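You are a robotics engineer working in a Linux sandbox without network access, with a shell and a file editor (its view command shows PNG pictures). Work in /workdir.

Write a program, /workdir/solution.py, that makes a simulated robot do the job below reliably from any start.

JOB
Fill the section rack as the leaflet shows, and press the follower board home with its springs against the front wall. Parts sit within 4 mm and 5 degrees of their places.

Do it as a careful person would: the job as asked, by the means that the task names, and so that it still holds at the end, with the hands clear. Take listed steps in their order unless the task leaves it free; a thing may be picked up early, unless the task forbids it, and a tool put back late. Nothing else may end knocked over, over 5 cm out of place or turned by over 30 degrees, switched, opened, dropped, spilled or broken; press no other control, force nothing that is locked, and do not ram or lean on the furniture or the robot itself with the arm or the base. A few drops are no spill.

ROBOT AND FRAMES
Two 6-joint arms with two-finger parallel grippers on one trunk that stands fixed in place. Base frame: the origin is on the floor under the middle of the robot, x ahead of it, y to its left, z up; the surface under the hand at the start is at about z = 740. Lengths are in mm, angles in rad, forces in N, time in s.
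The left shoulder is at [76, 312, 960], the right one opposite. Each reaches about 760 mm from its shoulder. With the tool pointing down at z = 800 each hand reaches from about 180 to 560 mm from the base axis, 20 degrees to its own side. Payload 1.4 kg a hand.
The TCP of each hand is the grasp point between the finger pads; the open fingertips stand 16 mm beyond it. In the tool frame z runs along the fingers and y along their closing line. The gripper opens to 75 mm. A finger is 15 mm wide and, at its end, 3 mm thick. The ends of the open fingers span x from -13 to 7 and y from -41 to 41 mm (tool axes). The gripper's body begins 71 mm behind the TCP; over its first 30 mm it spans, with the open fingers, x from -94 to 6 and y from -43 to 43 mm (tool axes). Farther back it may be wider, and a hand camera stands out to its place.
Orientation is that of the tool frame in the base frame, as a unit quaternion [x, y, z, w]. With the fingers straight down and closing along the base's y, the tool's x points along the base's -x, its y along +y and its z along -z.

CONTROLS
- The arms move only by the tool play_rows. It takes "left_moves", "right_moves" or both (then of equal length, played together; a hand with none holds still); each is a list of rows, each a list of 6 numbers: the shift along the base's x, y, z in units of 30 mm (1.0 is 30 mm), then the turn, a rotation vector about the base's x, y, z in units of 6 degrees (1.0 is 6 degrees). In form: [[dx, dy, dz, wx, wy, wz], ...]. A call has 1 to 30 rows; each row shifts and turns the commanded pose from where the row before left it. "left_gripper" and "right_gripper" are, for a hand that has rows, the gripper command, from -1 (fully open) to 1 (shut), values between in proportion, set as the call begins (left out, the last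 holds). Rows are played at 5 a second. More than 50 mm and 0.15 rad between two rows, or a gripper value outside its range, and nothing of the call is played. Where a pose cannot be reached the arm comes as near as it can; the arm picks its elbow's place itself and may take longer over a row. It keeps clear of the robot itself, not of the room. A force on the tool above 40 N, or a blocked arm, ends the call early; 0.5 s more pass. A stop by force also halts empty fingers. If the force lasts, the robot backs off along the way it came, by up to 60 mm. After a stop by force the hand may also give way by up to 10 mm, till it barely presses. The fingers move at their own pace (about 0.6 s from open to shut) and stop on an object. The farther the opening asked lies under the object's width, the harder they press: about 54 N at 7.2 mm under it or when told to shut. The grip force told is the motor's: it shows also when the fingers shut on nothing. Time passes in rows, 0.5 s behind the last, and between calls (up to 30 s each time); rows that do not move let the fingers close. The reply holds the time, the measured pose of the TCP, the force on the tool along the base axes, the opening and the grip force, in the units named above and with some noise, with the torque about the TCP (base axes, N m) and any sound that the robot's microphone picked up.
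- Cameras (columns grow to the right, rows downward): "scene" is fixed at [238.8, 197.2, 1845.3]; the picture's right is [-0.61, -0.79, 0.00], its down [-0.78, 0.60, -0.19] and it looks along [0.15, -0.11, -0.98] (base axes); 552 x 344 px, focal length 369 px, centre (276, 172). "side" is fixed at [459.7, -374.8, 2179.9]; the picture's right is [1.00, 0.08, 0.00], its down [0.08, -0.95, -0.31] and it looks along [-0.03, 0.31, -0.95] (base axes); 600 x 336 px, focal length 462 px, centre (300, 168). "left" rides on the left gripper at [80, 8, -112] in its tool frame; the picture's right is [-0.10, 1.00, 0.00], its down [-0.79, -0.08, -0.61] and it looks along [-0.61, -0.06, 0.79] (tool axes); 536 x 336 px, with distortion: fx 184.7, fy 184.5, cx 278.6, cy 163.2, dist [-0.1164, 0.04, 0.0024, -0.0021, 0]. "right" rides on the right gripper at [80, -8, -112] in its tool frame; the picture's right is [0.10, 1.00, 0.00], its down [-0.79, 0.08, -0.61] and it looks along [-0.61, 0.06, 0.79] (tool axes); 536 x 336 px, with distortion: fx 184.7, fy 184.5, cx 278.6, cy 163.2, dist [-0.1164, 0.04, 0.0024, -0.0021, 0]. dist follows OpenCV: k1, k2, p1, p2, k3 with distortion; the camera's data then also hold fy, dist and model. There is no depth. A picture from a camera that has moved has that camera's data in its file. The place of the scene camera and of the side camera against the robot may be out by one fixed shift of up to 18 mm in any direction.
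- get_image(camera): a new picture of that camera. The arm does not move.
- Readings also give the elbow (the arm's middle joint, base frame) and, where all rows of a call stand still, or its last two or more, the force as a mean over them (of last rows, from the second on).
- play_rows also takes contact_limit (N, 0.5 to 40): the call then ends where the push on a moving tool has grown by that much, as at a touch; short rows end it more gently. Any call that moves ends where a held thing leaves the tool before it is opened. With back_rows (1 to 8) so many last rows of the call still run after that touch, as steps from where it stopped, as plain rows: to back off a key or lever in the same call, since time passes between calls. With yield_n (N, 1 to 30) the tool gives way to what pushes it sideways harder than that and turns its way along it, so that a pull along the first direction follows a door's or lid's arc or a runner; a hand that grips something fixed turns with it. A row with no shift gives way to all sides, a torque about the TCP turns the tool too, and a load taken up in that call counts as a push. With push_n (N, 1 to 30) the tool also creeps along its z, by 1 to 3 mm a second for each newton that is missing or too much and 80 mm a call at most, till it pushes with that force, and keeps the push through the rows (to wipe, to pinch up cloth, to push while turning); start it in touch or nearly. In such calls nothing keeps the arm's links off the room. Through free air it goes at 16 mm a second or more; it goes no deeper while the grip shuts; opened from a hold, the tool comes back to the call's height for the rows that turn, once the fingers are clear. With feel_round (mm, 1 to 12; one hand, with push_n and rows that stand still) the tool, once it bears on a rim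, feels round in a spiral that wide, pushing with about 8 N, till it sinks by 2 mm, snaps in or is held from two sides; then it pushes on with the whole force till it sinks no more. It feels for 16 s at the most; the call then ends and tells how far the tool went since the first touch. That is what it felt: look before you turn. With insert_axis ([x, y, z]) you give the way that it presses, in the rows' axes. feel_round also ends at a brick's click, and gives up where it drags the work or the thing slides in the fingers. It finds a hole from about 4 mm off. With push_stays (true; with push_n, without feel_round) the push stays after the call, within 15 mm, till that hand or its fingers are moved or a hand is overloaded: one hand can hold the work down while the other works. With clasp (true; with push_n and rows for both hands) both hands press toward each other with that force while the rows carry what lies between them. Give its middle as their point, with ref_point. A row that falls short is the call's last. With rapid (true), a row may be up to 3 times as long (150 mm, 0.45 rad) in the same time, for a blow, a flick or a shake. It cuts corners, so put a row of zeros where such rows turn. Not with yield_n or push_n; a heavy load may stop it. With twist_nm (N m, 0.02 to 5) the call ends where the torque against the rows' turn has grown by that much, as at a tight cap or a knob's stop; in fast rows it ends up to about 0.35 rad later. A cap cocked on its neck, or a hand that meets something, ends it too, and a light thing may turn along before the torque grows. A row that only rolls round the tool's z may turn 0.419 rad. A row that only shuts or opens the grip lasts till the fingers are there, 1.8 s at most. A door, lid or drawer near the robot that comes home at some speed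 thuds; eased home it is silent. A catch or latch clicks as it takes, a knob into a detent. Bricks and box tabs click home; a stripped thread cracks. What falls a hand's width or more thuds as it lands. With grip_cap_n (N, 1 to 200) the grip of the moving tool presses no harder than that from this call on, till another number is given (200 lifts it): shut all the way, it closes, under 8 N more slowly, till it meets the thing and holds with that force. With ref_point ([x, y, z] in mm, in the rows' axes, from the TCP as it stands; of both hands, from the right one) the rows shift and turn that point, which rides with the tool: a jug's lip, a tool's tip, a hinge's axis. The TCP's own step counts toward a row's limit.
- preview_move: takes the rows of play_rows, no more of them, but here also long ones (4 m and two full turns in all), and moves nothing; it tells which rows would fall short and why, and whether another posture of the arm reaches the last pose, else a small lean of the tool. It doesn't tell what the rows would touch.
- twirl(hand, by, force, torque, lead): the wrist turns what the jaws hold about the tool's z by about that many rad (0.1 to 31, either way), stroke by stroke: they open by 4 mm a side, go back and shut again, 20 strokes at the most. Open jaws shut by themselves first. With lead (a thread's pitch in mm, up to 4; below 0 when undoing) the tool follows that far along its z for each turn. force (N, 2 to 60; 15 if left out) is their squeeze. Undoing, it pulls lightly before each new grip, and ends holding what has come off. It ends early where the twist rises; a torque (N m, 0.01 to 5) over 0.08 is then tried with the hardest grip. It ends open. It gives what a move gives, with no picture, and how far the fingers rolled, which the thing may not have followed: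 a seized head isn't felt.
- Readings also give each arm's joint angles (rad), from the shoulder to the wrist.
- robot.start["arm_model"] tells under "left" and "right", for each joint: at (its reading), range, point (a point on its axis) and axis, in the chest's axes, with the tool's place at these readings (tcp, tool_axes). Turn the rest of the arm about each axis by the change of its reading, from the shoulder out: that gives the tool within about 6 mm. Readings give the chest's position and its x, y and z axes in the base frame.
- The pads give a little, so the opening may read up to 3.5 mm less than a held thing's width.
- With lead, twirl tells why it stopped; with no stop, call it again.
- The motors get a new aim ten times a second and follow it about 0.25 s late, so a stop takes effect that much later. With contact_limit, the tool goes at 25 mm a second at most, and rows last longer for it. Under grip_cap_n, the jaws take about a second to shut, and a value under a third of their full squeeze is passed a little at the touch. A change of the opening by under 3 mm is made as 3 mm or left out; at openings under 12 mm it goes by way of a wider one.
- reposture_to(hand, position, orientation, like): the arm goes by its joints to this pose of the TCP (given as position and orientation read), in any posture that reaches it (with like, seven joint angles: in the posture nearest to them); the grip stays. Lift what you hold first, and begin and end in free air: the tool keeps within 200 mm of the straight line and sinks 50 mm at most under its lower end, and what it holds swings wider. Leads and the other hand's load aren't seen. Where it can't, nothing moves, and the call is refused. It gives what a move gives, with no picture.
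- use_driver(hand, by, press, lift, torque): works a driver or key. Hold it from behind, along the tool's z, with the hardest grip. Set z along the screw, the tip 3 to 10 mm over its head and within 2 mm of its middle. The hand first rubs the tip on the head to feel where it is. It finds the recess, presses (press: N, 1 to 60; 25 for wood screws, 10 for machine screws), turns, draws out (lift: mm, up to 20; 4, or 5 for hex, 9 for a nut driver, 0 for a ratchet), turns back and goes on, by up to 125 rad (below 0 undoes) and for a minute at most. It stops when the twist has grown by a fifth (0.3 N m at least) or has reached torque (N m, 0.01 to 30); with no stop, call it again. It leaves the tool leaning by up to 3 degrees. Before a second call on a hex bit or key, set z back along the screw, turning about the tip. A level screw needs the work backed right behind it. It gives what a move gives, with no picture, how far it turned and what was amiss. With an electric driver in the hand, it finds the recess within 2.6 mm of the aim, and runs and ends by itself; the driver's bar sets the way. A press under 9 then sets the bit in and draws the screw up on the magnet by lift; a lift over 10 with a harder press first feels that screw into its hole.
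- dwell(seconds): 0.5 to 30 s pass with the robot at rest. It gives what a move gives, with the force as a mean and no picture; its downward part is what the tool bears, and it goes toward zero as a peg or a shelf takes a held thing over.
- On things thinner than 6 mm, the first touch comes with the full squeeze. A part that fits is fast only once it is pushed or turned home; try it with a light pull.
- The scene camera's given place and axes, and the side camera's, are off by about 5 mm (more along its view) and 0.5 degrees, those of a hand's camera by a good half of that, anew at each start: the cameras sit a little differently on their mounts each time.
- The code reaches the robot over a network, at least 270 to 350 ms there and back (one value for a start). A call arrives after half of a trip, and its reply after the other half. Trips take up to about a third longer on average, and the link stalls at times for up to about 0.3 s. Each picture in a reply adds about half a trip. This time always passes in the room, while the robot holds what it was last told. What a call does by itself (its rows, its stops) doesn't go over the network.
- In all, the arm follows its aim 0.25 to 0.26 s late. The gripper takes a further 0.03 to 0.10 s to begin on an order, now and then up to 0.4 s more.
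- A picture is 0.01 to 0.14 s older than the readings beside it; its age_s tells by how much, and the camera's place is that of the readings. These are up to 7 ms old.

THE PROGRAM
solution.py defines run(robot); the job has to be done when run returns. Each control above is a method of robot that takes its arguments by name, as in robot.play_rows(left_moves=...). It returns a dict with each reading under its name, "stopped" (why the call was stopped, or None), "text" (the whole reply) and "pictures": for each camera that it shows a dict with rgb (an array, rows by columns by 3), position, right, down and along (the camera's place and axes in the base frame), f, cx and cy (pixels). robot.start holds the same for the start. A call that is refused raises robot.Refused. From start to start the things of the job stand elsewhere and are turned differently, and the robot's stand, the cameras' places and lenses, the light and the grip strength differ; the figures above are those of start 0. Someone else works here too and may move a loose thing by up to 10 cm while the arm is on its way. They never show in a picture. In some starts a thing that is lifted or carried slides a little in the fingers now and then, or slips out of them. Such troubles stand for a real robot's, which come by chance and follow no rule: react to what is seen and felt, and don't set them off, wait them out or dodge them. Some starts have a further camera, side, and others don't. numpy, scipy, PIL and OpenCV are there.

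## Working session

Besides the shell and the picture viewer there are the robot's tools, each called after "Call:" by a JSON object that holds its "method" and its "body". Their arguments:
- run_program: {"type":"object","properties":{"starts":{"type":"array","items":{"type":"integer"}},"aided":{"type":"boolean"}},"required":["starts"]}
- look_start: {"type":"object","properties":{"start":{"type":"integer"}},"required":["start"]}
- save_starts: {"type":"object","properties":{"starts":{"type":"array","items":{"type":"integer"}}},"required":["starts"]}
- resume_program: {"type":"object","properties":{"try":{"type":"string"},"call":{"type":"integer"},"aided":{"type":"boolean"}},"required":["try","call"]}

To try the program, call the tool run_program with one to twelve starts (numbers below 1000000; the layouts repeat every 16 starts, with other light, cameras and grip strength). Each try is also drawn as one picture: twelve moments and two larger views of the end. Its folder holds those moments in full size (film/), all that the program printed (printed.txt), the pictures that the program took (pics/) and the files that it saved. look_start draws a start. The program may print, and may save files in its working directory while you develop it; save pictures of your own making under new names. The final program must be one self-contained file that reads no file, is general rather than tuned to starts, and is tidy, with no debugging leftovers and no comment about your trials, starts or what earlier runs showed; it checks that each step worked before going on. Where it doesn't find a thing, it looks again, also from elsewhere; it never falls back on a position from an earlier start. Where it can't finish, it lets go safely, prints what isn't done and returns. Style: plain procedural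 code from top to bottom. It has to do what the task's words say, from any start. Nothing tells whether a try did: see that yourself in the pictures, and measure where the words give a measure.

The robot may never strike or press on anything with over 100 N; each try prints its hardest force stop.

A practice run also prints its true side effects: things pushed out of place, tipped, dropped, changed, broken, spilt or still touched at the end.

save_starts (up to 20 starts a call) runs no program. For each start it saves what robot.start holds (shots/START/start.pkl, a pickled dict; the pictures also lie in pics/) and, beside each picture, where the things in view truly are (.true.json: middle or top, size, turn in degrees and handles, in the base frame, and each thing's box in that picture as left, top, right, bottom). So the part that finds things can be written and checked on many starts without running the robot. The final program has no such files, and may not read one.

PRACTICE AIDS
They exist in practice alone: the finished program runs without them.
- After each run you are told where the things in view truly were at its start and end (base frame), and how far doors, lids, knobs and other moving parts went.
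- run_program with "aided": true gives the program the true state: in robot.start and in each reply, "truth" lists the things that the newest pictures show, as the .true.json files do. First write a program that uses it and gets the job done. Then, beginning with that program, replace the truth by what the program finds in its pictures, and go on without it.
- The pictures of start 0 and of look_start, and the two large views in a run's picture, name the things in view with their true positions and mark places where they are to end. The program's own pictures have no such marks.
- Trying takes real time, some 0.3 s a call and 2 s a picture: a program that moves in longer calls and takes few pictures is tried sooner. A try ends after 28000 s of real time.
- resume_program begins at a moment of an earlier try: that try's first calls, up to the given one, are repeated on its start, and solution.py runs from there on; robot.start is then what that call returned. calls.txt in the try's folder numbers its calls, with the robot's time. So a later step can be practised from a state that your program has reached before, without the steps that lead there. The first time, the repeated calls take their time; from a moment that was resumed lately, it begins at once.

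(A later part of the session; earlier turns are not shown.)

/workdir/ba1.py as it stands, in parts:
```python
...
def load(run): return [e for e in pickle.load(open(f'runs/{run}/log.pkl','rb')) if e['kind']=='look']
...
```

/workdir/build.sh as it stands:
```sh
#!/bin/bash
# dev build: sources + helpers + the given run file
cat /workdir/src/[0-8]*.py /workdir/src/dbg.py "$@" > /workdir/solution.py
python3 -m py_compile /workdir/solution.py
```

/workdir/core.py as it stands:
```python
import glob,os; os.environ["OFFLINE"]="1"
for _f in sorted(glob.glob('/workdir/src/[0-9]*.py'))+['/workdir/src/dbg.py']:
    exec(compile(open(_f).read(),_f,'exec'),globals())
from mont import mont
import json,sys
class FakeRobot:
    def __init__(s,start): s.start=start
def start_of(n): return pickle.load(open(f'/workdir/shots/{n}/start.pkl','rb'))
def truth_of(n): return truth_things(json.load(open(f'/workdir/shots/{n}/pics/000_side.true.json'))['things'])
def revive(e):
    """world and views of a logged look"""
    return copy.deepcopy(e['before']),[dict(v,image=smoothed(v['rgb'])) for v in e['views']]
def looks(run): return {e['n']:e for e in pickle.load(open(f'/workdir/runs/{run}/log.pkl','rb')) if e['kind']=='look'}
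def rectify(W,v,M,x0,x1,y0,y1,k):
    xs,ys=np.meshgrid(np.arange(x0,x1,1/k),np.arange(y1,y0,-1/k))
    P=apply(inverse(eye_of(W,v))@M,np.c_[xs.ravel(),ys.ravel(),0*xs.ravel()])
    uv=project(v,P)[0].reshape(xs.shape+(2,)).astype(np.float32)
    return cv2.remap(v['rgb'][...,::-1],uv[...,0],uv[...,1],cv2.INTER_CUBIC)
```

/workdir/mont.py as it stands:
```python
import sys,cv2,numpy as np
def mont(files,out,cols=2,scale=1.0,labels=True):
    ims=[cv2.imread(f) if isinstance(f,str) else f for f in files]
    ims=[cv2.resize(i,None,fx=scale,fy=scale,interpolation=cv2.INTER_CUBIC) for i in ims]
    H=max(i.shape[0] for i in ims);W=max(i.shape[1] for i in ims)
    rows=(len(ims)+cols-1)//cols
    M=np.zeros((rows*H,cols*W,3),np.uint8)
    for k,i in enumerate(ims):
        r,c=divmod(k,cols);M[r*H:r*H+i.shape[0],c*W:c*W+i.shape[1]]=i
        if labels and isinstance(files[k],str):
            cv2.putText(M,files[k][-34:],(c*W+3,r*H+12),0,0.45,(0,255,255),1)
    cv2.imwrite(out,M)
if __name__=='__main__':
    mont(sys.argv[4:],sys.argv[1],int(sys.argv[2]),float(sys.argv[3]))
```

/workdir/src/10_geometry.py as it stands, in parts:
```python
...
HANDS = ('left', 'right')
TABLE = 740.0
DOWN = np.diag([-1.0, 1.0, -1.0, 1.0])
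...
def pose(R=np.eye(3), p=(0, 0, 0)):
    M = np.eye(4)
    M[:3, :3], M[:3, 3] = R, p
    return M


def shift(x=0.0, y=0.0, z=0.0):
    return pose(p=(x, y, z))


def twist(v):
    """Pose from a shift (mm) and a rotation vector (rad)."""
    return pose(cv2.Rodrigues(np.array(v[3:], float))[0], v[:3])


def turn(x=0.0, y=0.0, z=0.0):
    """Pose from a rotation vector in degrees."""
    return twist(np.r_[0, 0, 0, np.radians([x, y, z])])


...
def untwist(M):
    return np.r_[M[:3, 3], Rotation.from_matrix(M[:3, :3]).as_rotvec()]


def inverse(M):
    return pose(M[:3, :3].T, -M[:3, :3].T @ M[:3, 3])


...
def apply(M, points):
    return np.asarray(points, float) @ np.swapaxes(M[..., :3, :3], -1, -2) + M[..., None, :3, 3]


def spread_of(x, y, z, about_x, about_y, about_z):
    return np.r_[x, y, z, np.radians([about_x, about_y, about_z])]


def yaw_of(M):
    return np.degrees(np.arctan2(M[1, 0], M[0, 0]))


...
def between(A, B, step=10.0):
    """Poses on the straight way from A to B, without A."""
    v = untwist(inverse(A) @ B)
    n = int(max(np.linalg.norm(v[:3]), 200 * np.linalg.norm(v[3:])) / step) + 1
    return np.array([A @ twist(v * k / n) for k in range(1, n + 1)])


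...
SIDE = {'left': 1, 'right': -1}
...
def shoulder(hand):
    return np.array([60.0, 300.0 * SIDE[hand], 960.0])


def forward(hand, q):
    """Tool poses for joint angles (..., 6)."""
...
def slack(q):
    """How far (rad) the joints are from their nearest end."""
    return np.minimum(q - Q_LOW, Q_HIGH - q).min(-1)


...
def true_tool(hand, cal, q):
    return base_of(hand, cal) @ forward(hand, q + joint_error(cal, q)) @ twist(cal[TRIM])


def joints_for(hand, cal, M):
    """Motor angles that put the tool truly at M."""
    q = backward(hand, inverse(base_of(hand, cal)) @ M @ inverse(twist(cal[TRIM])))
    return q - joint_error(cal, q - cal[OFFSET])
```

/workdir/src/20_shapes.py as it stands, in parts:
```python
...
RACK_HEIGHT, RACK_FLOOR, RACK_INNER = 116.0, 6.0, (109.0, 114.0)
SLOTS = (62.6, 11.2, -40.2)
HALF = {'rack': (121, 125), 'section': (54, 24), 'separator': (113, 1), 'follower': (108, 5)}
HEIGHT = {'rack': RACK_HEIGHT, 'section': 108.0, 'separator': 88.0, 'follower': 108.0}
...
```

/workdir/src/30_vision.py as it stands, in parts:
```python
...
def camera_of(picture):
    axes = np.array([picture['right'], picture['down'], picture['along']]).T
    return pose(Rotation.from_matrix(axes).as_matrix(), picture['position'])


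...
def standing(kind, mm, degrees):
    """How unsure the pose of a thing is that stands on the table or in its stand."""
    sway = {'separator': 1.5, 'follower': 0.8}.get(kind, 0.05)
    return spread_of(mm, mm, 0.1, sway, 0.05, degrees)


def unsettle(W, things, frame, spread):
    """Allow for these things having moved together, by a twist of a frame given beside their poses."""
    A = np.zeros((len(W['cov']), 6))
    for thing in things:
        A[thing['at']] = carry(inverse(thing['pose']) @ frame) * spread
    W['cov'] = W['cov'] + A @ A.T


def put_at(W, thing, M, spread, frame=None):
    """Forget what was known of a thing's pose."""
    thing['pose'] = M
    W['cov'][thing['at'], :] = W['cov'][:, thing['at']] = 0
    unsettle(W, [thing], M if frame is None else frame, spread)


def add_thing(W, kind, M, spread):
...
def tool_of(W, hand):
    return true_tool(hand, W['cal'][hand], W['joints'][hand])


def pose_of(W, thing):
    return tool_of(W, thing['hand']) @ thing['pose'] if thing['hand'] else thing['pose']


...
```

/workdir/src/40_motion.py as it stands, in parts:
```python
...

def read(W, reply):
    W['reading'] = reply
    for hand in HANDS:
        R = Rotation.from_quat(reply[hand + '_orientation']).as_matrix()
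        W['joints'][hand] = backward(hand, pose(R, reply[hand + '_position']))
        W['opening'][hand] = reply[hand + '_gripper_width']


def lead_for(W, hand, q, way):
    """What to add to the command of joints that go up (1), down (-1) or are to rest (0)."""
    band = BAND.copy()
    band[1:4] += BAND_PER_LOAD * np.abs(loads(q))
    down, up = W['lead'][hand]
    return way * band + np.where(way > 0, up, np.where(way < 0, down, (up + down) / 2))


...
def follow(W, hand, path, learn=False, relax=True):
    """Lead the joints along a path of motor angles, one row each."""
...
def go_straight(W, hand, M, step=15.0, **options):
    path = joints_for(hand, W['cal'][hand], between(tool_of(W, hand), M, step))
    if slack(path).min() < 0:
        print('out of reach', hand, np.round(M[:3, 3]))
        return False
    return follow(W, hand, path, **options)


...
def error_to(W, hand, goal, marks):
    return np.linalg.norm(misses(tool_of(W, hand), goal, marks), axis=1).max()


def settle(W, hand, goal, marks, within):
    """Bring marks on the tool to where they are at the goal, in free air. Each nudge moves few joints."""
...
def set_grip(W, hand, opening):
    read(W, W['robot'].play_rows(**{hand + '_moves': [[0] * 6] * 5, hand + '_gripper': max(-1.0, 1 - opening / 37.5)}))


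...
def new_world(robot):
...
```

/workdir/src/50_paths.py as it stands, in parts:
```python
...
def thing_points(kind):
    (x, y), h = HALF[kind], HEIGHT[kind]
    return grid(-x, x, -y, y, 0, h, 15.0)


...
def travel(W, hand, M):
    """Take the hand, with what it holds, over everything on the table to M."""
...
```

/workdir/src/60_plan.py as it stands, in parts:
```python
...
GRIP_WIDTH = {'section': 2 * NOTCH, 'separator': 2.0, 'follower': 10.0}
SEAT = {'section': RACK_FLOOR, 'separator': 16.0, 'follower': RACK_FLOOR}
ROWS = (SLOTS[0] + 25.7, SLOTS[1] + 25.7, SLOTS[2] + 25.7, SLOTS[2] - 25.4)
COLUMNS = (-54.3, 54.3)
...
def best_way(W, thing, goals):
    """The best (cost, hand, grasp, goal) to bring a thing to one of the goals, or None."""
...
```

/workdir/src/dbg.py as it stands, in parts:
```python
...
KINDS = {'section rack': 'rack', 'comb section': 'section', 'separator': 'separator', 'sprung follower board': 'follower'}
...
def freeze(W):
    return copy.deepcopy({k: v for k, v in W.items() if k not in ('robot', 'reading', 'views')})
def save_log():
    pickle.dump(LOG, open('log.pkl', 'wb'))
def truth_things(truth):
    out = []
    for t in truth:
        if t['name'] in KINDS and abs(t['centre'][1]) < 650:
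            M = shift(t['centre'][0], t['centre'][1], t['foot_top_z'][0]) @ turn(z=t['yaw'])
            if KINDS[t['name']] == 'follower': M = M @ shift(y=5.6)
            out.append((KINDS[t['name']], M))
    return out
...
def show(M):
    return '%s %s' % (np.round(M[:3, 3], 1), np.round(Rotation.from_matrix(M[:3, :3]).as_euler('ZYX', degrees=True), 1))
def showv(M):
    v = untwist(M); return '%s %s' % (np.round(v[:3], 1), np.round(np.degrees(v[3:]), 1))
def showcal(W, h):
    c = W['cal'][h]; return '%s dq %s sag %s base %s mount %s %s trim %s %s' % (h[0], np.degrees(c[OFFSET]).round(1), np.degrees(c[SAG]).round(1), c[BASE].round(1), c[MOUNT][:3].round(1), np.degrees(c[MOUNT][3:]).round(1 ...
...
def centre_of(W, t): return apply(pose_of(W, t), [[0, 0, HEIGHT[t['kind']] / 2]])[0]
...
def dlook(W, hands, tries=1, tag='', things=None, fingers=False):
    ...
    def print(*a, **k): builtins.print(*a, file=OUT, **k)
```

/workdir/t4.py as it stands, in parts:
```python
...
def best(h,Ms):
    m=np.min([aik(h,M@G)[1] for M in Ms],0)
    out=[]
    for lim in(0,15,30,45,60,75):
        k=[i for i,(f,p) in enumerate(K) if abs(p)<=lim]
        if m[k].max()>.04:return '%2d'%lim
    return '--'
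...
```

```bash
cd /workdir && python3 - <<'E'
p='src/40_motion.py';s=open(p).read()
a=s.index("def read(");b=s.index("def lead_for")
s=s[:a]+'''def read(W, reply):
    """Take in a reply. The coarse joint readings are sharpened by the fine reading of the tool's place."""
    W['reading'] = reply
    for hand in HANDS:
        q = np.delete(reply[hand + '_joint angles'], 2)
        places = forward(hand, q + np.eye(7, 6, -1) * 1e-4)[:, :3, 3]
        J = (places[1:] - places[0]).T / 1e-4
        W['joints'][hand] = q + J.T @ np.linalg.solve(J @ J.T + 1e4 * np.eye(3), reply[hand + '_position'] - places[0])
        W['opening'][hand] = reply[hand + '_gripper_width']


'''+s[b:]
open(p,'w').write(s)
E
python3 - <<'E'
from core import *
for n in (0,1,2,3,5,13):
    s=start_of(n);W=new_world(FakeRobot(s))
    for h in HANDS:
        q=np.delete(s[h+'_joint angles'],2)
        print(n,h,forward(h,q)[:3,3]-s[h+'_position'],np.degrees(W['joints'][h]-q),np.degrees(W['joints'][h]-np.delete(s['arm_model'][h]['at'],2)),showv(W['mount'][h]) )
for q,p in (([-0.419, 0.204, 1.609, 1.405, 1.592, -0.412],[295.5, 428.2, 981.5]),([-0.344, 0.518, 1.395, 1.433, 1.642, -0.33],[345.4, 430.0, 938.1]),([-0.335, 0.565, 1.339, 1.484, 1.66, -0.318],[347.0, 430.0, 938.4])): print(forward('left',q)[:3,3]-p)
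np.set_printoptions(precision=3)
for h in HANDS:
    A=np.array([untwist(inverse(forward(h,np.delete(s['arm_model'][h]['at'],2)))@camera_of(s['pictures'][h])) for s in map(start_of,range(16))]);print(A.mean(0),A.std(0))
E
```

```text
0 left [ 0.08 -0.35 -0.51] [-0.04 -0.06 -0.06  0.    0.03 -0.01] [-0.04  0.01 -0.03  0.01  0.01 -0.  ] [  80.3    7.4 -110.6] [-28.4 -31.3  91.8]
0 right [-0.01 -0.21 -0.06] [ 0.03 -0.01  0.    0.02 -0.02  0.01] [ 0.01 -0.03 -0.03 -0.02 -0.04  0.04] [  79.4   -8.  -111.3] [-30.4 -27.6  81.1]
1 left [ 0.06 -0.26 -0.18] [-0.03 -0.03 -0.01  0.02  0.02 -0.01] [-0.02  0.01 -0.01  0.06  0.03 -0.01] [  80.3    7.4 -110.5] [-28.5 -31.4  91.8]
1 right [-0.57  0.02  0.07] [-0.06  0.02 -0.03 -0.05  0.03  0.  ] [ 0.02  0.01 -0.03 -0.02 -0.   -0.01] [  79.2   -8.2 -111.5] [-30.5 -27.6  81.1]
2 left [-0.28  0.18 -0.43] [ 0.05 -0.05 -0.05  0.01 -0.02  0.01] [-0.    0.02 -0.05  0.06 -0.03 -0.02] [  80.1    8.2 -110.7] [-28.5 -31.4  91.7]
2 right [ 0.25 -0.01 -0.1 ] [ 0.02 -0.02  0.01  0.03 -0.01 -0.  ] [-0.01  0.01 -0.01 -0.   -0.01  0.06] [  80.4   -8.2 -111.5] [-30.6 -27.7  80.9]
3 left [-0.06  0.14  0.12] [ 0.02  0.01  0.01 -0.   -0.01  0.  ] [-0.04 -0.04  0.01 -0.02 -0.03 -0.02] [  79.7    7.6 -111. ] [-28.3 -31.3  91.8]
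3 right [-0.05 -0.14 -0.01] [ 0.02  0.   -0.   -0.01 -0.01  0.  ] [ 0.05 -0.03 -0.01  0.03  0.05 -0.06] [  79.4   -7.6 -111.4] [-30.6 -27.6  81.2]
5 left [ 0.06 -0.01  0.1 ] [ 0.    0.01  0.01  0.    0.   -0.  ] [ 0.03 -0.01  0.03 -0.    0.03 -0.  ] [  80.1    7.7 -110.6] [-28.5 -31.4  91.8]
5 right [-0.1   0.   -0.16] [-0.   -0.02 -0.02 -0.    0.   -0.  ] [-0.01  0.02 -0.01  0.02 -0.02  0.04] [  79.5   -7.4 -111.3] [-30.6 -27.7  81.1]
13 left [-0.1  -0.3  -0.24] [-0.04 -0.04 -0.01  0.02  0.02 -0.01] [-0.01 -0.    0.    0.02  0.04 -0.07] [  80.1    7.  -111. ] [-28.4 -31.4  91.6]
13 right [ 0.14 -0.26 -0.04] [ 0.04 -0.01  0.01  0.02 -0.02  0.01] [-0.   -0.02 -0.05  0.05 -0.05  0.02] [  79.4   -8.2 -111.3] [-30.4 -27.7  81. ]
[-0.01 -0.17  0.35]
[-0.1  -0.11  0.08]
[-0.02  0.1   0.07]
[  80.151    7.788 -110.82    -0.496   -0.547    1.602] [0.203 0.274 0.168 0.001 0.001 0.001]
[  79.753   -7.822 -111.328   -0.533   -0.484    1.415] [0.571 0.361 0.509 0.001 0.001 0.001]
```

```bash
cd /workdir && sed -i 's/SLOTS = (62.6, 11.2, -40.2)/SLOTS = (62.4, 11.0, -40.4)/' src/20_shapes.py && cat > src/65_handle.py <<'E'


# ---------------------------------------------------------------- looking and holding

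PINCH = shift(z=8)
TIP_MARKS = np.array([(40, 0, 10), (-40, 0, 10), (0, 0, -30)], float)


def other(hand):
    return 'left' if hand == 'right' else 'right'


def rack_of(W):
    return W['things'][0]


def look(W, hands, tries=1, tag=''):
    """Take pictures into the estimate. A held thing may have swung in the fingers, and the rack may have slid."""
    rack = rack_of(W)
    unsettle(W, [rack] + [t for t in W['things'] if t['placed']], rack['pose'], spread_of(1, 1, 0, 0, 0, 0.3))
    for thing in W['things']:
        if thing['hand']:
            unsettle(W, [thing], PINCH, spread_of(0.5, 0.1, 0.5, 0.3, 3 if len(hands) > 1 else 1, 0.3))
    dlook(W, hands, tries, tag)


def take_hold(W, hand, thing):
    """Note that the fingers have shut on a thing, which centres it and turns it square to them."""
    top = shift(z=HEIGHT[thing['kind']])
    M = inverse(tool_of(W, hand)) @ thing['pose'] @ top
    rail = thing['kind'] == 'section'
    square = M[:3, 1] * [0, 1, rail]
    M[:3, :3] = twist(np.r_[0, 0, 0, np.cross(M[:3, 1], square / np.linalg.norm(square))])[:3, :3] @ M[:3, :3]
    M[1, 3] = 0
    thing['hand'] = hand
    put_at(W, thing, M @ inverse(top), spread_of(1.5, 0.5, 1.5, 2 if rail else 0.5, 1.5, 0.5), PINCH)


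def marks_of(thing):
    """Marks on the tool by which a held thing is steered: the ends of its foot and a point above."""
    x = HALF[thing['kind']][0]
    return apply(thing['pose'], [(x, 0, 0), (-x, 0, 0), (0, 0, 40)])


def tool_for(W, thing, M):
    """The tool's pose that has its held thing at M in the rack's frame."""
    return rack_of(W)['pose'] @ M @ inverse(thing['pose'])


def in_rack(W, thing):
    return inverse(rack_of(W)['pose']) @ pose_of(W, thing)


def foot_of(W, thing):
    """The four corners of a thing's foot in the rack's frame."""
    x, y = HALF[thing['kind']]
    return apply(in_rack(W, thing), [(x, y, 0), (x, -y, 0), (-x, y, 0), (-x, -y, 0)])


def lead(W, thing, *poses, step=5.0):
    """Lead a held thing through poses in the rack's frame."""
    hand = thing['hand']
    tools = [tool_of(W, hand)] + [tool_for(W, thing, M) for M in poses]
    path = np.concatenate([between(A, B, step) for A, B in zip(tools, tools[1:])])
    q = joints_for(hand, W['cal'][hand], path)
    if slack(q).min() < 0: print('  SLACK', np.degrees(slack(q).min()))
    return follow(W, hand, q)


def nodded(W, hand, q, mm):
    """Motor angles with the shoulder alone lowered so that the tool sinks by so much."""
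    reach = np.linalg.norm((forward(hand, q)[:3, 3] - shoulder(hand))[:2]) - 20
    return q + [0, mm / reach, 0, 0, 0, 0]


def over(W, thing, M, mm):
    """The tool's pose from which the shoulder alone brings the held thing down to M."""
    hand, cal = thing['hand'], W['cal'][thing['hand']]
    return true_tool(hand, cal, nodded(W, hand, joints_for(hand, cal, tool_for(W, thing, M)), -mm))


def dip(W, thing, height):
    """Sink the held thing's lowest corner to a height in the rack. One joint alone keeps its line best."""
    hand, way = thing['hand'], foot_of(W, thing)[:, 2].min() - height
    return follow(W, hand, [nodded(W, hand, W['joints'][hand], way * k / 4) for k in range(1, 5)])


def line_up(W, thing, M, above, within):
    """Look and correct until the held thing hangs above M."""
    hand = thing['hand']
    for _ in range(3):
        error = error_to(W, hand, over(W, thing, M, above), marks_of(thing))
        settle(W, hand, over(W, thing, M, above), marks_of(thing), within)
        if error < 5:
            break
        look(W, HANDS, tag='line')
    print('   lined', ends(W, thing), 'err %.1f' % error_to(W, hand, over(W, thing, M, above), marks_of(thing)), 'was %.1f' % error)


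def aim(W, hand, eye, target):
    """The tool's pose that has its camera at the eye and the target in the free part of the picture."""
    d = np.subtract(target, eye)
    M = turn(z=np.degrees(np.arctan2(d[1], d[0]))) @ turn(y=20 - np.degrees(np.arctan2(np.hypot(d[0], d[1]), -d[2]))) @ DOWN
    return shift(*(eye - apply(M, [W['mount'][hand][:3, 3]])[0])) @ M


def watch_rack(W, hand):
    """Take the idle hand to where its camera shows the rack from the side."""
    rack = rack_of(W)['pose']
    goal = aim(W, hand, np.array([max(rack[0, 3] - 200, 190), rack[1, 3] + 220 * SIDE[hand], 1060]), apply(rack, [[0, 0, 130]])[0])
    if error_to(W, hand, goal, TIP_MARKS) > 20:
        set_grip(W, hand, 75)
        travel(W, hand, goal)


def pick(W, hand, thing, grasp):
    set_grip(W, hand, GRIP_WIDTH[thing['kind']] + 20)
    travel(W, hand, thing['pose'] @ grasp @ shift(z=-40))
    unsettle(W, [thing], thing['pose'], standing(thing['kind'], 3, 2))
    look(W, [hand], tag='pick')
    settle(W, hand, thing['pose'] @ grasp @ shift(z=-25), TIP_MARKS, 3)
    settle(W, hand, thing['pose'] @ grasp, TIP_MARKS, 1.3)
    set_grip(W, hand, 0)
    take_hold(W, hand, thing); G0 = thing['pose'].copy()
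    go_straight(W, hand, shift(z=25) @ tool_of(W, hand))
    look(W, [hand], tag='lifted')
    print('  in hand', showv(inverse(G0) @ thing['pose']), W['opening'][hand])
E
cat > src/70_insert.py <<'E'


# ---------------------------------------------------------------- putting things into the rack

SEPARATOR_TOP = SEAT['separator'] + HEIGHT['separator']


def posed(kind, place, x, y, height, tip_x=0.0, tip_y=0.0):
    """A pose beside a place in the rack, tipped about the rack's axes, with its lowest corner at a height."""
    M = turn(x=tip_x) @ turn(y=tip_y)
    spin = pose(place[:3, :3])
    return shift(place[0, 3] + x, place[1, 3] + y, height - apply(M, thing_points(kind))[:, 2].min()) @ M @ spin


def near_end(W, hand):
    """The sign of the rack's x toward the hand's shoulder."""
    return np.sign(apply(inverse(rack_of(W)['pose']), [shoulder(hand)])[0, 0])


def enter_separator(W, thing, place, stray):
    """One corner goes into its slot first, then the other. Returns whether both are in."""
    s, rim = near_end(W, thing['hand']), RACK_HEIGHT
    first = posed('separator', place, -0.9 * s, stray - 0.3, rim - 0.5, tip_y=4 * s)
    second = posed('separator', place, 0.1 * s, stray - 0.3, rim - 10.4, tip_y=2.5 * s)
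    for M, depth, corner in ((first, rim - 8, np.min), (second, rim - 18, np.max)):
        line_up(W, thing, M, 4.5, 0.8)
        dip(W, thing, depth)
        look(W, HANDS, 2, tag='dip')
        print('   dipped', ends(W, thing), truth_rel(W, thing))
        if corner(foot_of(W, thing)[:, 2]) > rim - 2.5:
            return False
    return True


def enter_section(W, thing, place, stray, tight):
    """The end at the side wall goes in first. Then the front edge drops behind its separator and pushes it on."""
    s, rim, top = np.sign(place[0, 3]), RACK_HEIGHT, SEPARATOR_TOP
    front = place[1, 3] < SLOTS[2]
    at = lambda *numbers: posed('section', place, *numbers)
    y = -5 if front else -1.5
    line_up(W, thing, at(-2.5 * s if tight else -5 * s, y, rim, 0, 4 * s), 5, 1.3)
    dip(W, thing, rim - 6)
    lead(W, thing, at(2 * s, y, rim - 7, 0, 4 * s), at(1.5 * s, y, rim - 9), step=2.5)
    look(W, HANDS, 2, tag='rim')
    print('   rim', corners(W, thing, place), truth_rel(W, thing))
    if foot_of(W, thing)[:, 2].max() > rim - 4:
        return False
    if front:
        lead(W, thing, at(s, y, top - 8), at(s, 1.5, top - 16), step=3)
    else:
        lead(W, thing, at(s, 2.5 + stray, top + 2, 7), at(s, 2.5 + stray, top - 6, 7), step=2.5)
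        print('   front edge', corners(W, thing, place))
        lead(W, thing, at(s, -2, top - 6, 7), at(s, -2, top - 10, 3), at(s, -1, top - 16), step=2.5)
    look(W, HANDS, 2, tag='cell')
    print('   cell', corners(W, thing, place), truth_rel(W, thing))
    return foot_of(W, thing)[:, 2].max() < top - 5


def insert(W, thing, place, tight=False):
    """Bring the held thing into the rack and down onto its place."""
    hand, kind = thing['hand'], thing['kind']
    travel(W, hand, tool_for(W, thing, posed(kind, place, 0, 0, RACK_HEIGHT + 14)))
    look(W, HANDS, 2, tag='arrive')
    for attempt in range(6):
        stray = (0, 0, -0.7, 0.7, -1.2, 1.2)[attempt]
        if enter_separator(W, thing, place, stray) if kind == 'separator' else enter_section(W, thing, place, stray, tight):
            break
        print('  BLOCKED')
        lead(W, thing, shift(z=RACK_HEIGHT + 6 - foot_of(W, thing)[:, 2].min()) @ in_rack(W, thing))
    else:
        return False
    seat = place[2, 3]
    lead(W, thing, posed(kind, place, 0, 0, min(92, foot_of(W, thing)[:, 2].min() - 5)), posed(kind, place, 0, 0, seat + 10), step=8)
    print('   above seat', corners(W, thing, place))
    lead(W, thing, posed(kind, place, 0, 0, 1), step=3)
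    print('   seat', corners(W, thing, place), W['reading'][hand + '_wrist_force'])
    follow(W, hand, [W['joints'][hand]])
    set_grip(W, hand, GRIP_WIDTH[kind] + (4.5 if kind == 'section' else 12))
    thing['hand'], thing['placed'] = None, True
    put_at(W, thing, rack_of(W)['pose'] @ place, spread_of(1.5, 1, 4, 0.7, 0.5, 0.5))
    go_straight(W, hand, tool_of(W, hand) @ shift(z=-45))
    look(W, [hand], tag='down')
    print('  down', corners(W, thing, place), truth_rel(W, thing))
    return True
E
cat > ex/common.py <<'E'

def survey(W):
    for h in HANDS:
        s = SIDE[h]
        for i, (p, yaw, lean) in enumerate([((330, 330, 960), 0, 15), ((380, 150, 950), -30, 15), ((380, 230, 940), -90, 0), ((300, 400, 950), 0, 0), ((380, 280, 940), 70, 10)]):
            out = s * np.degrees(np.arctan2(p[1] - 300, p[0] - 60))
            M = shift(p[0], s * p[1], p[2]) @ turn(z=out) @ turn(y=-lean) @ turn(z=s * yaw - out) @ DOWN
            travel(W, h, M)
            dlook(W, h, 10 if i == 0 else 1, fingers=i == 1)
        print(showcal(W, h))
def save_state(W, name):
    pickle.dump(freeze(W), open(name + '.pkl', 'wb')); print('STATE', name, 't', W['reading']['t'])
def load_state(robot, f):
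    W = pickle.load(open(f, 'rb')); W['robot'] = robot; read(W, robot.start); return W
def ends(W, t):
    x = HALF[t['kind']][0]; P = apply(in_rack(W, t), [(x, 0, 0), (-x, 0, 0)])
    return P[np.argsort(-P[:, 0])].round(1).ravel()
def corners(W, t, place):
    M = inverse(place) @ in_rack(W, t); M = pose(place[:3, :3]) @ M @ inverse(pose(place[:3, :3]))
    z = foot_of(W, t)[:, 2]
    return 'xy %s z %.1f..%.1f rot %s' % (M[:2, 3].round(1), z.min(), z.max(), np.degrees(untwist(M)[3:]).round(1))
def truth_rel(W, t):
    T = W.get('truth')
    try:
        r = [x for x in T if x['name'] == 'section rack'][0]
        c = centre_of(W, t); x = min((x for x in T if KINDS.get(x['name']) == t['kind']), key=lambda x: np.linalg.norm(np.subtract(x['centre'], c)))
    except Exception: return ''
    R = shift(*r['centre'][:2], TABLE) @ turn(z=r['yaw'])
    return 'T %s tilt %s foot %s rack %s %s' % (apply(inverse(R), [x['centre']])[0].round(1), x['tilt'], x['foot_top_z'][0] - TABLE, r['centre'][:2], r['yaw'])
E
cat > ex/e9.py <<'E'

def put(W, t, x, y, tight=False):
    rack = rack_of(W); kind = t['kind']
    way = best_way(W, t, [rack['pose'] @ shift(x, y, SEAT[kind]) @ turn(z=a) for a in (0, 180)])
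    if not way: print('NO WAY'); return False
    cost, h, G, goal = way
    print('--- way', kind, x, y, 'cost %.1f' % cost, h, show(G), 't', W['reading']['t'])
    watch_rack(W, other(h)); pick(W, h, t, G)
    return insert(W, t, inverse(rack['pose'] if 0 else rack0(W, goal, x, y, kind)) @ goal, tight)
def rack0(W, goal, x, y, kind):
    a = 180 * round(yaw_of(inverse(rack_of(W)['pose']) @ goal) / 180)
    return goal @ inverse(shift(x, y, SEAT[kind]) @ turn(z=a))
def run(robot):
    W = new_world(robot)
    for k, M in truth_things(robot.start['truth']): add_thing(W, k, M, standing(k, 1.5, 1))
    try:
        survey(W)
        for slot, t in zip(SLOTS, [t for t in W['things'] if t['kind'] == 'separator'][::-1]):
            if not put(W, t, 0, slot): return
        save_state(W, 'seps')
        for row, y in enumerate(ROWS[:2]):
            for n, x in enumerate(COLUMNS):
                side = np.sign(apply(W['things'][0]['pose'], [[x, 0, 0]])[0, 1] - W['things'][0]['pose'][1, 3])
                t = min((t for t in W['things'] if t['kind'] == 'section' and not t['placed'] and t['pose'][1, 3] * side > 0), key=lambda t: abs(t['pose'][0, 3] - 350))
                if not put(W, t, x, y, n == 1): return
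            save_state(W, 'row%d' % row)
    finally:
        save_log()
E
./build.sh ex/common.py ex/e9.py
```

```text
(no output)
```

Call:
{"method": "run_program", "body": {"starts": [5,13,14], "aided": true}}

```text
start 5: the program ran to its end; ended at 477 s after 258 calls; force stops 0; side effects: sr sep0 is still touched; picture: runs/016_start5/film.png
truly, at the start (base frame, mm): section rack middle [360.0, 40.0, 798.0], turned -90.0 degrees; separator middle [375.0, 439.0, 792.0], turned 0.0 degrees; separator middle [375.0, 406.0, 792.0], turned 0.0 degrees; separator middle [375.0, 371.0, 792.0], turned 0.0 degrees; comb section middle [463.0, 286.0, 794.0], turned -93.0 degrees; comb section middle [491.0, -180.0, 794.0], turned 84.0 degrees; comb section middle [379.0, 270.0, 794.0], turned -76.0 degrees; comb section middle [394.0, -193.0, 794.0], turned -81.0 degrees; comb section middle [292.0, 239.0, 794.0], turned -96.0 degrees; comb section middle [305.0, -166.0, 794.0], turned -90.0 degrees; comb section middle [195.0, 262.0, 794.0], turned -81.0 degrees; comb section middle [231.0, -137.0, 796.0], turned -39.0 degrees; sprung follower board middle [375.0, -304.0, 802.0], turned 180.0 degrees; leaflet middle [641.0, 161.0, 873.0], turned -98.0 degrees
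truly, at the end (base frame, mm): section rack middle [360.0, 40.0, 798.0], turned -90.0 degrees; separator middle [319.0, 43.0, 919.0], turned -90.0 degrees; separator middle [371.0, 41.0, 800.0], turned -90.0 degrees; separator middle [423.0, 40.0, 800.0], turned -90.0 degrees; comb section middle [463.0, 286.0, 794.0], turned -93.0 degrees; comb section middle [491.0, -180.0, 794.0], turned 84.0 degrees; comb section middle [379.0, 270.0, 794.0], turned -76.0 degrees; comb section middle [394.0, -193.0, 794.0], turned -81.0 degrees; comb section middle [292.0, 239.0, 794.0], turned -96.0 degrees; comb section middle [305.0, -166.0, 794.0], turned -90.0 degrees; comb section middle [195.0, 262.0, 794.0], turned -81.0 degrees; comb section middle [231.0, -137.0, 796.0], turned -39.0 degrees; sprung follower board middle [375.0, -304.0, 802.0], turned 180.0 degrees; leaflet middle [641.0, 161.0, 873.0], turned -98.0 degrees

start 13: the program ran to its end; ended at 585 s after 278 calls; force stops 0; side effects: sr sec5 is still touched; picture: runs/016_start13/film.png
truly, at the start (base frame, mm): section rack middle [431.0, 11.0, 798.0], turned -87.0 degrees; separator middle [425.0, 389.0, 792.0], turned 0.0 degrees; separator middle [425.0, 356.0, 792.0], turned 0.0 degrees; separator middle [425.0, 321.0, 792.0], turned 0.0 degrees; comb section middle [521.0, 237.0, 794.0], turned -88.0 degrees; comb section middle [506.0, -247.0, 794.0], turned -99.0 degrees; comb section middle [436.0, 223.0, 794.0], turned -97.0 degrees; comb section middle [420.0, -251.0, 794.0], turned -93.0 degrees; comb section middle [346.0, 226.0, 794.0], turned -88.0 degrees; comb section middle [334.0, -218.0, 794.0], turned -90.0 degrees; comb section middle [268.0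, 237.0, 794.0], turned -89.0 degrees; comb section middle [245.0, -208.0, 794.0], turned -82.0 degrees; sprung follower board middle [425.0, -354.0, 802.0], turned -180.0 degrees
truly, at the end (base frame, mm): section rack middle [401.0, 51.0, 798.0], turned -75.0 degrees; separator middle [362.0, 41.0, 800.0], turned -75.0 degrees; separator middle [412.0, 55.0, 800.0], turned -75.0 degrees; separator middle [462.0, 68.0, 800.0], turned -75.0 degrees; comb section middle [525.0, 246.0, 794.0], turned -89.0 degrees; comb section middle [506.0, -247.0, 794.0], turned -99.0 degrees; comb section middle [431.0, 245.0, 794.0], turned -94.0 degrees; comb section middle [420.0, -251.0, 794.0], turned -93.0 degrees; comb section middle [474.0, 121.0, 800.0], turned -75.0 degrees; comb section middle [517.0, -39.0, 913.0], turned -88.0 degrees; comb section middle [268.0, 237.0, 794.0], turned -89.0 degrees; comb section middle [245.0, -208.0, 794.0], turned -82.0 degrees; sprung follower board middle [425.0, -354.0, 802.0], turned -180.0 degrees; leaflet middle [722.0, 0.0, 873.0], turned -102.0 degrees

start 14: the program ran to its end; ended at 886 s after 437 calls; force stops 0; side effects: none; picture: runs/016_start14/film.png
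truly, at the start (base frame, mm): section rack middle [400.0, -49.0, 798.0], turned -92.0 degrees; separator middle [425.0, 339.0, 792.0], turned 0.0 degrees; separator middle [425.0, 306.0, 792.0], turned 0.0 degrees; separator middle [425.0, 271.0, 792.0], turned 0.0 degrees; comb section middle [505.0, 185.0, 794.0], turned -96.0 degrees; comb section middle [517.0, -300.0, 794.0], turned -90.0 degrees; comb section middle [429.0, 167.0, 794.0], turned -94.0 degrees; comb section middle [439.0, -274.0, 794.0], turned -79.0 degrees; comb section middle [350.0, 168.0, 794.0], turned -82.0 degrees; comb section middle [355.0, -303.0, 794.0], turned -86.0 degrees; comb section middle [233.0, 193.0, 794.0], turned -93.0 degrees; comb section middle [241.0, -267.0, 794.0], turned -98.0 degrees; sprung follower board middle [425.0, -404.0, 802.0], turned -180.0 degrees
truly, at the end (base frame, mm): section rack middle [346.0, 58.0, 861.0], turned -48.0 degrees; separator middle [315.0, 32.0, 850.0], turned -48.0 degrees; separator middle [354.0, 62.0, 866.0], turned -48.0 degrees; separator middle [393.0, 92.0, 881.0], turned -48.0 degrees; comb section middle [516.0, 203.0, 794.0], turned -90.0 degrees; comb section middle [517.0, -300.0, 794.0], turned -90.0 degrees; comb section middle [416.0, 201.0, 794.0], turned -120.0 degrees; comb section middle [439.0, -120.0, 794.0], turned -97.0 degrees; comb section middle [354.0, 196.0, 794.0], turned -99.0 degrees; comb section middle [442.0, 76.0, 873.0], turned -44.0 degrees; comb section middle [233.0, 211.0, 794.0], turned -88.0 degrees; comb section middle [241.0, -267.0, 794.0], turned -98.0 degrees; sprung follower board middle [425.0, -404.0, 802.0], turned -180.0 degrees; leaflet middle [715.0, 59.0, 873.0],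 turned -92.0 degrees
```

```bash
cd /workdir; grep -v "look" runs/016_start5/out.txt | cut -c1-150 | tail -n +3
```

```text
--- way separator 0 62.4 cost 0.2 left [ 0.7  0.  82.6] [180.  10. 180.] t 52.8
  in hand [-0.1 -0.1  0.3] [0.1 0.1 0.2] 1.0
   lined [ 114.5   62.4  135.3 -111.    62.6  120.4] err 1.3 was 1.6
   dipped [ 113.7   60.3  125.8 -112.    60.9  113.7] T [ -2.  63. 164.] tilt 4 foot 114.0 rack [360.0, 40.0] -90.0
  BLOCKED
   lined [ 113.5   62.9  136.4 -112.    63.3  120.5] err 1.5 was 2.5
   dipped [ 112.7   61.1  124.5 -113.    61.5  112.4] T [ -3.  63. 162.] tilt 4 foot 112.0 rack [360.0, 40.0] -90.0
   lined [ 113.    62.8  120.4 -112.8   62.5  110.4] err 1.4 was 2.7
   dipped [ 113.4   62.1  110.5 -112.4   61.4  100.5] T [ -2.  65. 149.] tilt 3 foot 101.0 rack [360.0, 40.0] -90.0
   above seat xy [0.9 0.2] z 27.0..27.5 rot [ 0.  -0.1 -0.2]
   seat xy [0.9 0.6] z 14.3..14.9 rot [ 0.1 -0.1  0.1] [-0.4, -0.5, 7.6]
  down xy [0.  0.1] z 16.0..16.0 rot [ 0.1 -0.  -0.1] T [ 0. 63. 60.] tilt 0 foot 16.0 rack [360.0, 40.0] -90.0
--- way separator 0 11.0 cost 0.0 left [ 0.   0.  82.5] [180.   0. 180.] t 198.7
  in hand [-0.  -0.4  0.3] [-0.1  0.   0. ] 1.0
   lined [ 114.3   11.   136.4 -111.1   11.3  119.7] err 0.4 was 1.1
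   dipped [ 114.1   10.2  127.4 -111.    10.5  107.7] T [ -4.  11. 161.] tilt 5 foot 108.0 rack [360.0, 40.0] -90.0
   lined [ 113.6   12.   121.6 -112.1   11.6  109.5] err 0.8 was 3.6
   dipped [ 113.9   10.4  110.1 -111.9   10.5  100.1] T [ -2.  11. 149.] tilt 2 foot 101.0 rack [360.0, 40.0] -90.0
   above seat xy [ 1.5 -0.2] z 26.5..28.5 rot [ 0.  -0.5 -0.1]
   seat xy [2.1 0.2] z 14.0..15.9 rot [ 0.2 -0.5 -0. ] [-0.1, -1.0, 8.1]
  down xy [-0.  -0.1] z 16.1..16.1 rot [ 0.  -0.  -0.1] T [-1. 11. 60.] tilt 0 foot 16.0 rack [360.0, 40.0] -90.0
--- way separator 0 -40.4 cost 0.0 left [ 0.   0.  82.5] [180.   0. 180.] t 280.1
  in hand [-0.1 -0.5  0.3] [-0.2  0.  -0. ] 1.0
STOP None ['left hand out of reach, approached as far as the arm can: row 5 (row 5: the arm would meet the other arm; short by 7.0 mm and 0.017 rad)']
STOP None ['left hand out of reach, approached as far as the arm can: row 1 (row 1: the arm would meet the other arm; short by 6.0 mm and 0.017 rad)']
   lined [ 114.6  -39.6  136.4 -110.6  -40.1  118.3] err 0.6 was 2.6
STOP None ['left hand out of reach, approached as far as the arm can: row 1 (row 1: the arm would meet the other arm; short by 10.0 mm and 0.017 rad)'
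   dipped [ 115.2  -39.8  136.9 -110.1  -40.2  118.7] T [  0. -40. 172.] tilt 3 foot 122.0 rack [360.0, 40.0] -90.0
  BLOCKED
STOP None ['left hand out of reach, approached as far as the arm can: row 1 (row 1: the arm would meet the other arm; short by 6.0 mm and 0.035 rad)']
   lined [ 114.6  -40.7  137.5 -110.6  -40.4  118.9] err 0.7 was 4.6
   dipped [ 113.6  -43.   127.  -112.   -42.7  115. ] T [ -2. -42. 165.] tilt 2 foot 116.0 rack [360.0, 40.0] -90.0
  BLOCKED
   lined [ 114.6  -40.2  137.3 -110.6  -40.7  119.2] err 0.7 was 1.5
   dipped [ 111.7  -40.6  127.6 -113.8  -41.5  113.1] T [ -3. -40. 164.] tilt 3 foot 114.0 rack [360.0, 40.0] -90.0
STOP None ['left hand out of reach, approached as far as the arm can: row 1 (row 1: the arm would meet the other arm; short by 10.0 mm and 0.017 rad)'
   lined [ 112.5  -41.4  127.5 -113.   -41.3  113.3] err 3.6 was 4.0
STOP None ['left hand out of reach, approached as far as the arm can: row 1 (row 1: the arm would meet the other arm; short by 10.0 mm and 0.017 rad)'
   dipped [ 112.7  -40.6  127.6 -112.8  -41.1  113.2] T [ -3. -40. 164.] tilt 3 foot 114.0 rack [360.0, 40.0] -90.0
  BLOCKED
   lined [ 114.3  -39.8  135.7 -111.   -40.   118.7] err 0.8 was 4.7
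   dipped [ 115.5  -40.2  137.9 -109.4  -40.6  115.2] T [ -2. -40. 169.] tilt 3 foot 118.0 rack [360.0, 40.0] -90.0
  BLOCKED
STOP None ['left hand out of reach, approached as far as the arm can: row 2 (row 2: the arm would meet the other arm; short by 4.0 mm and 0.017 rad)']
STOP None ['left hand out of reach, approached as far as the arm can: row 1 (row 1: the arm would meet the other arm; short by 24.0 mm and 0.052 rad)'
STOP None ['left hand out of reach, approached as far as the arm can: row 1 (row 1: the arm would meet the other arm; short by 27.0 mm and 0.105 rad)'
   lined [ 119.6  -35.8  147.5 -105.5  -35.5  127.3] err 9.3 was 10.3
STOP None ['left hand out of reach, approached as far as the arm can: row 1 (row 1: the arm would meet the other arm; short by 10.0 mm and 0.035 rad)'
   dipped [ 119.4  -36.1  145.8 -105.9  -35.7  128. ] T [  3. -37. 181.] tilt 5 foot 129.0 rack [360.0, 40.0] -90.0
  BLOCKED
STOP None ['left hand out of reach, approached as far as the arm can: row 1 (row 1: the arm would meet the other arm; short by 4.0 mm and 0.017 rad)']
STOP None ['left hand out of reach, approached as far as the arm can: row 1 (row 1: the arm would meet the other arm; short by 21.0 mm and 0.052 rad)'
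STOP None ['left hand out of reach, approached as far as the arm can: row 1 (row 1: the arm would meet the other arm; short by 4.0 mm and 0.017 rad)']
   lined [ 115.1  -38.2  137.3 -110.1  -38.2  118. ] err 1.0 was 4.7
STOP None ['left hand out of reach, approached as far as the arm can: row 1 (row 1: the arm would meet the other arm; short by 7.0 mm and 0.035 rad)']
   dipped [ 115.   -37.7  137.8 -110.1  -37.7  117.4] T [ -2. -39. 171.] tilt 5 foot 119.0 rack [360.0, 40.0] -90.0
  BLOCKED
```

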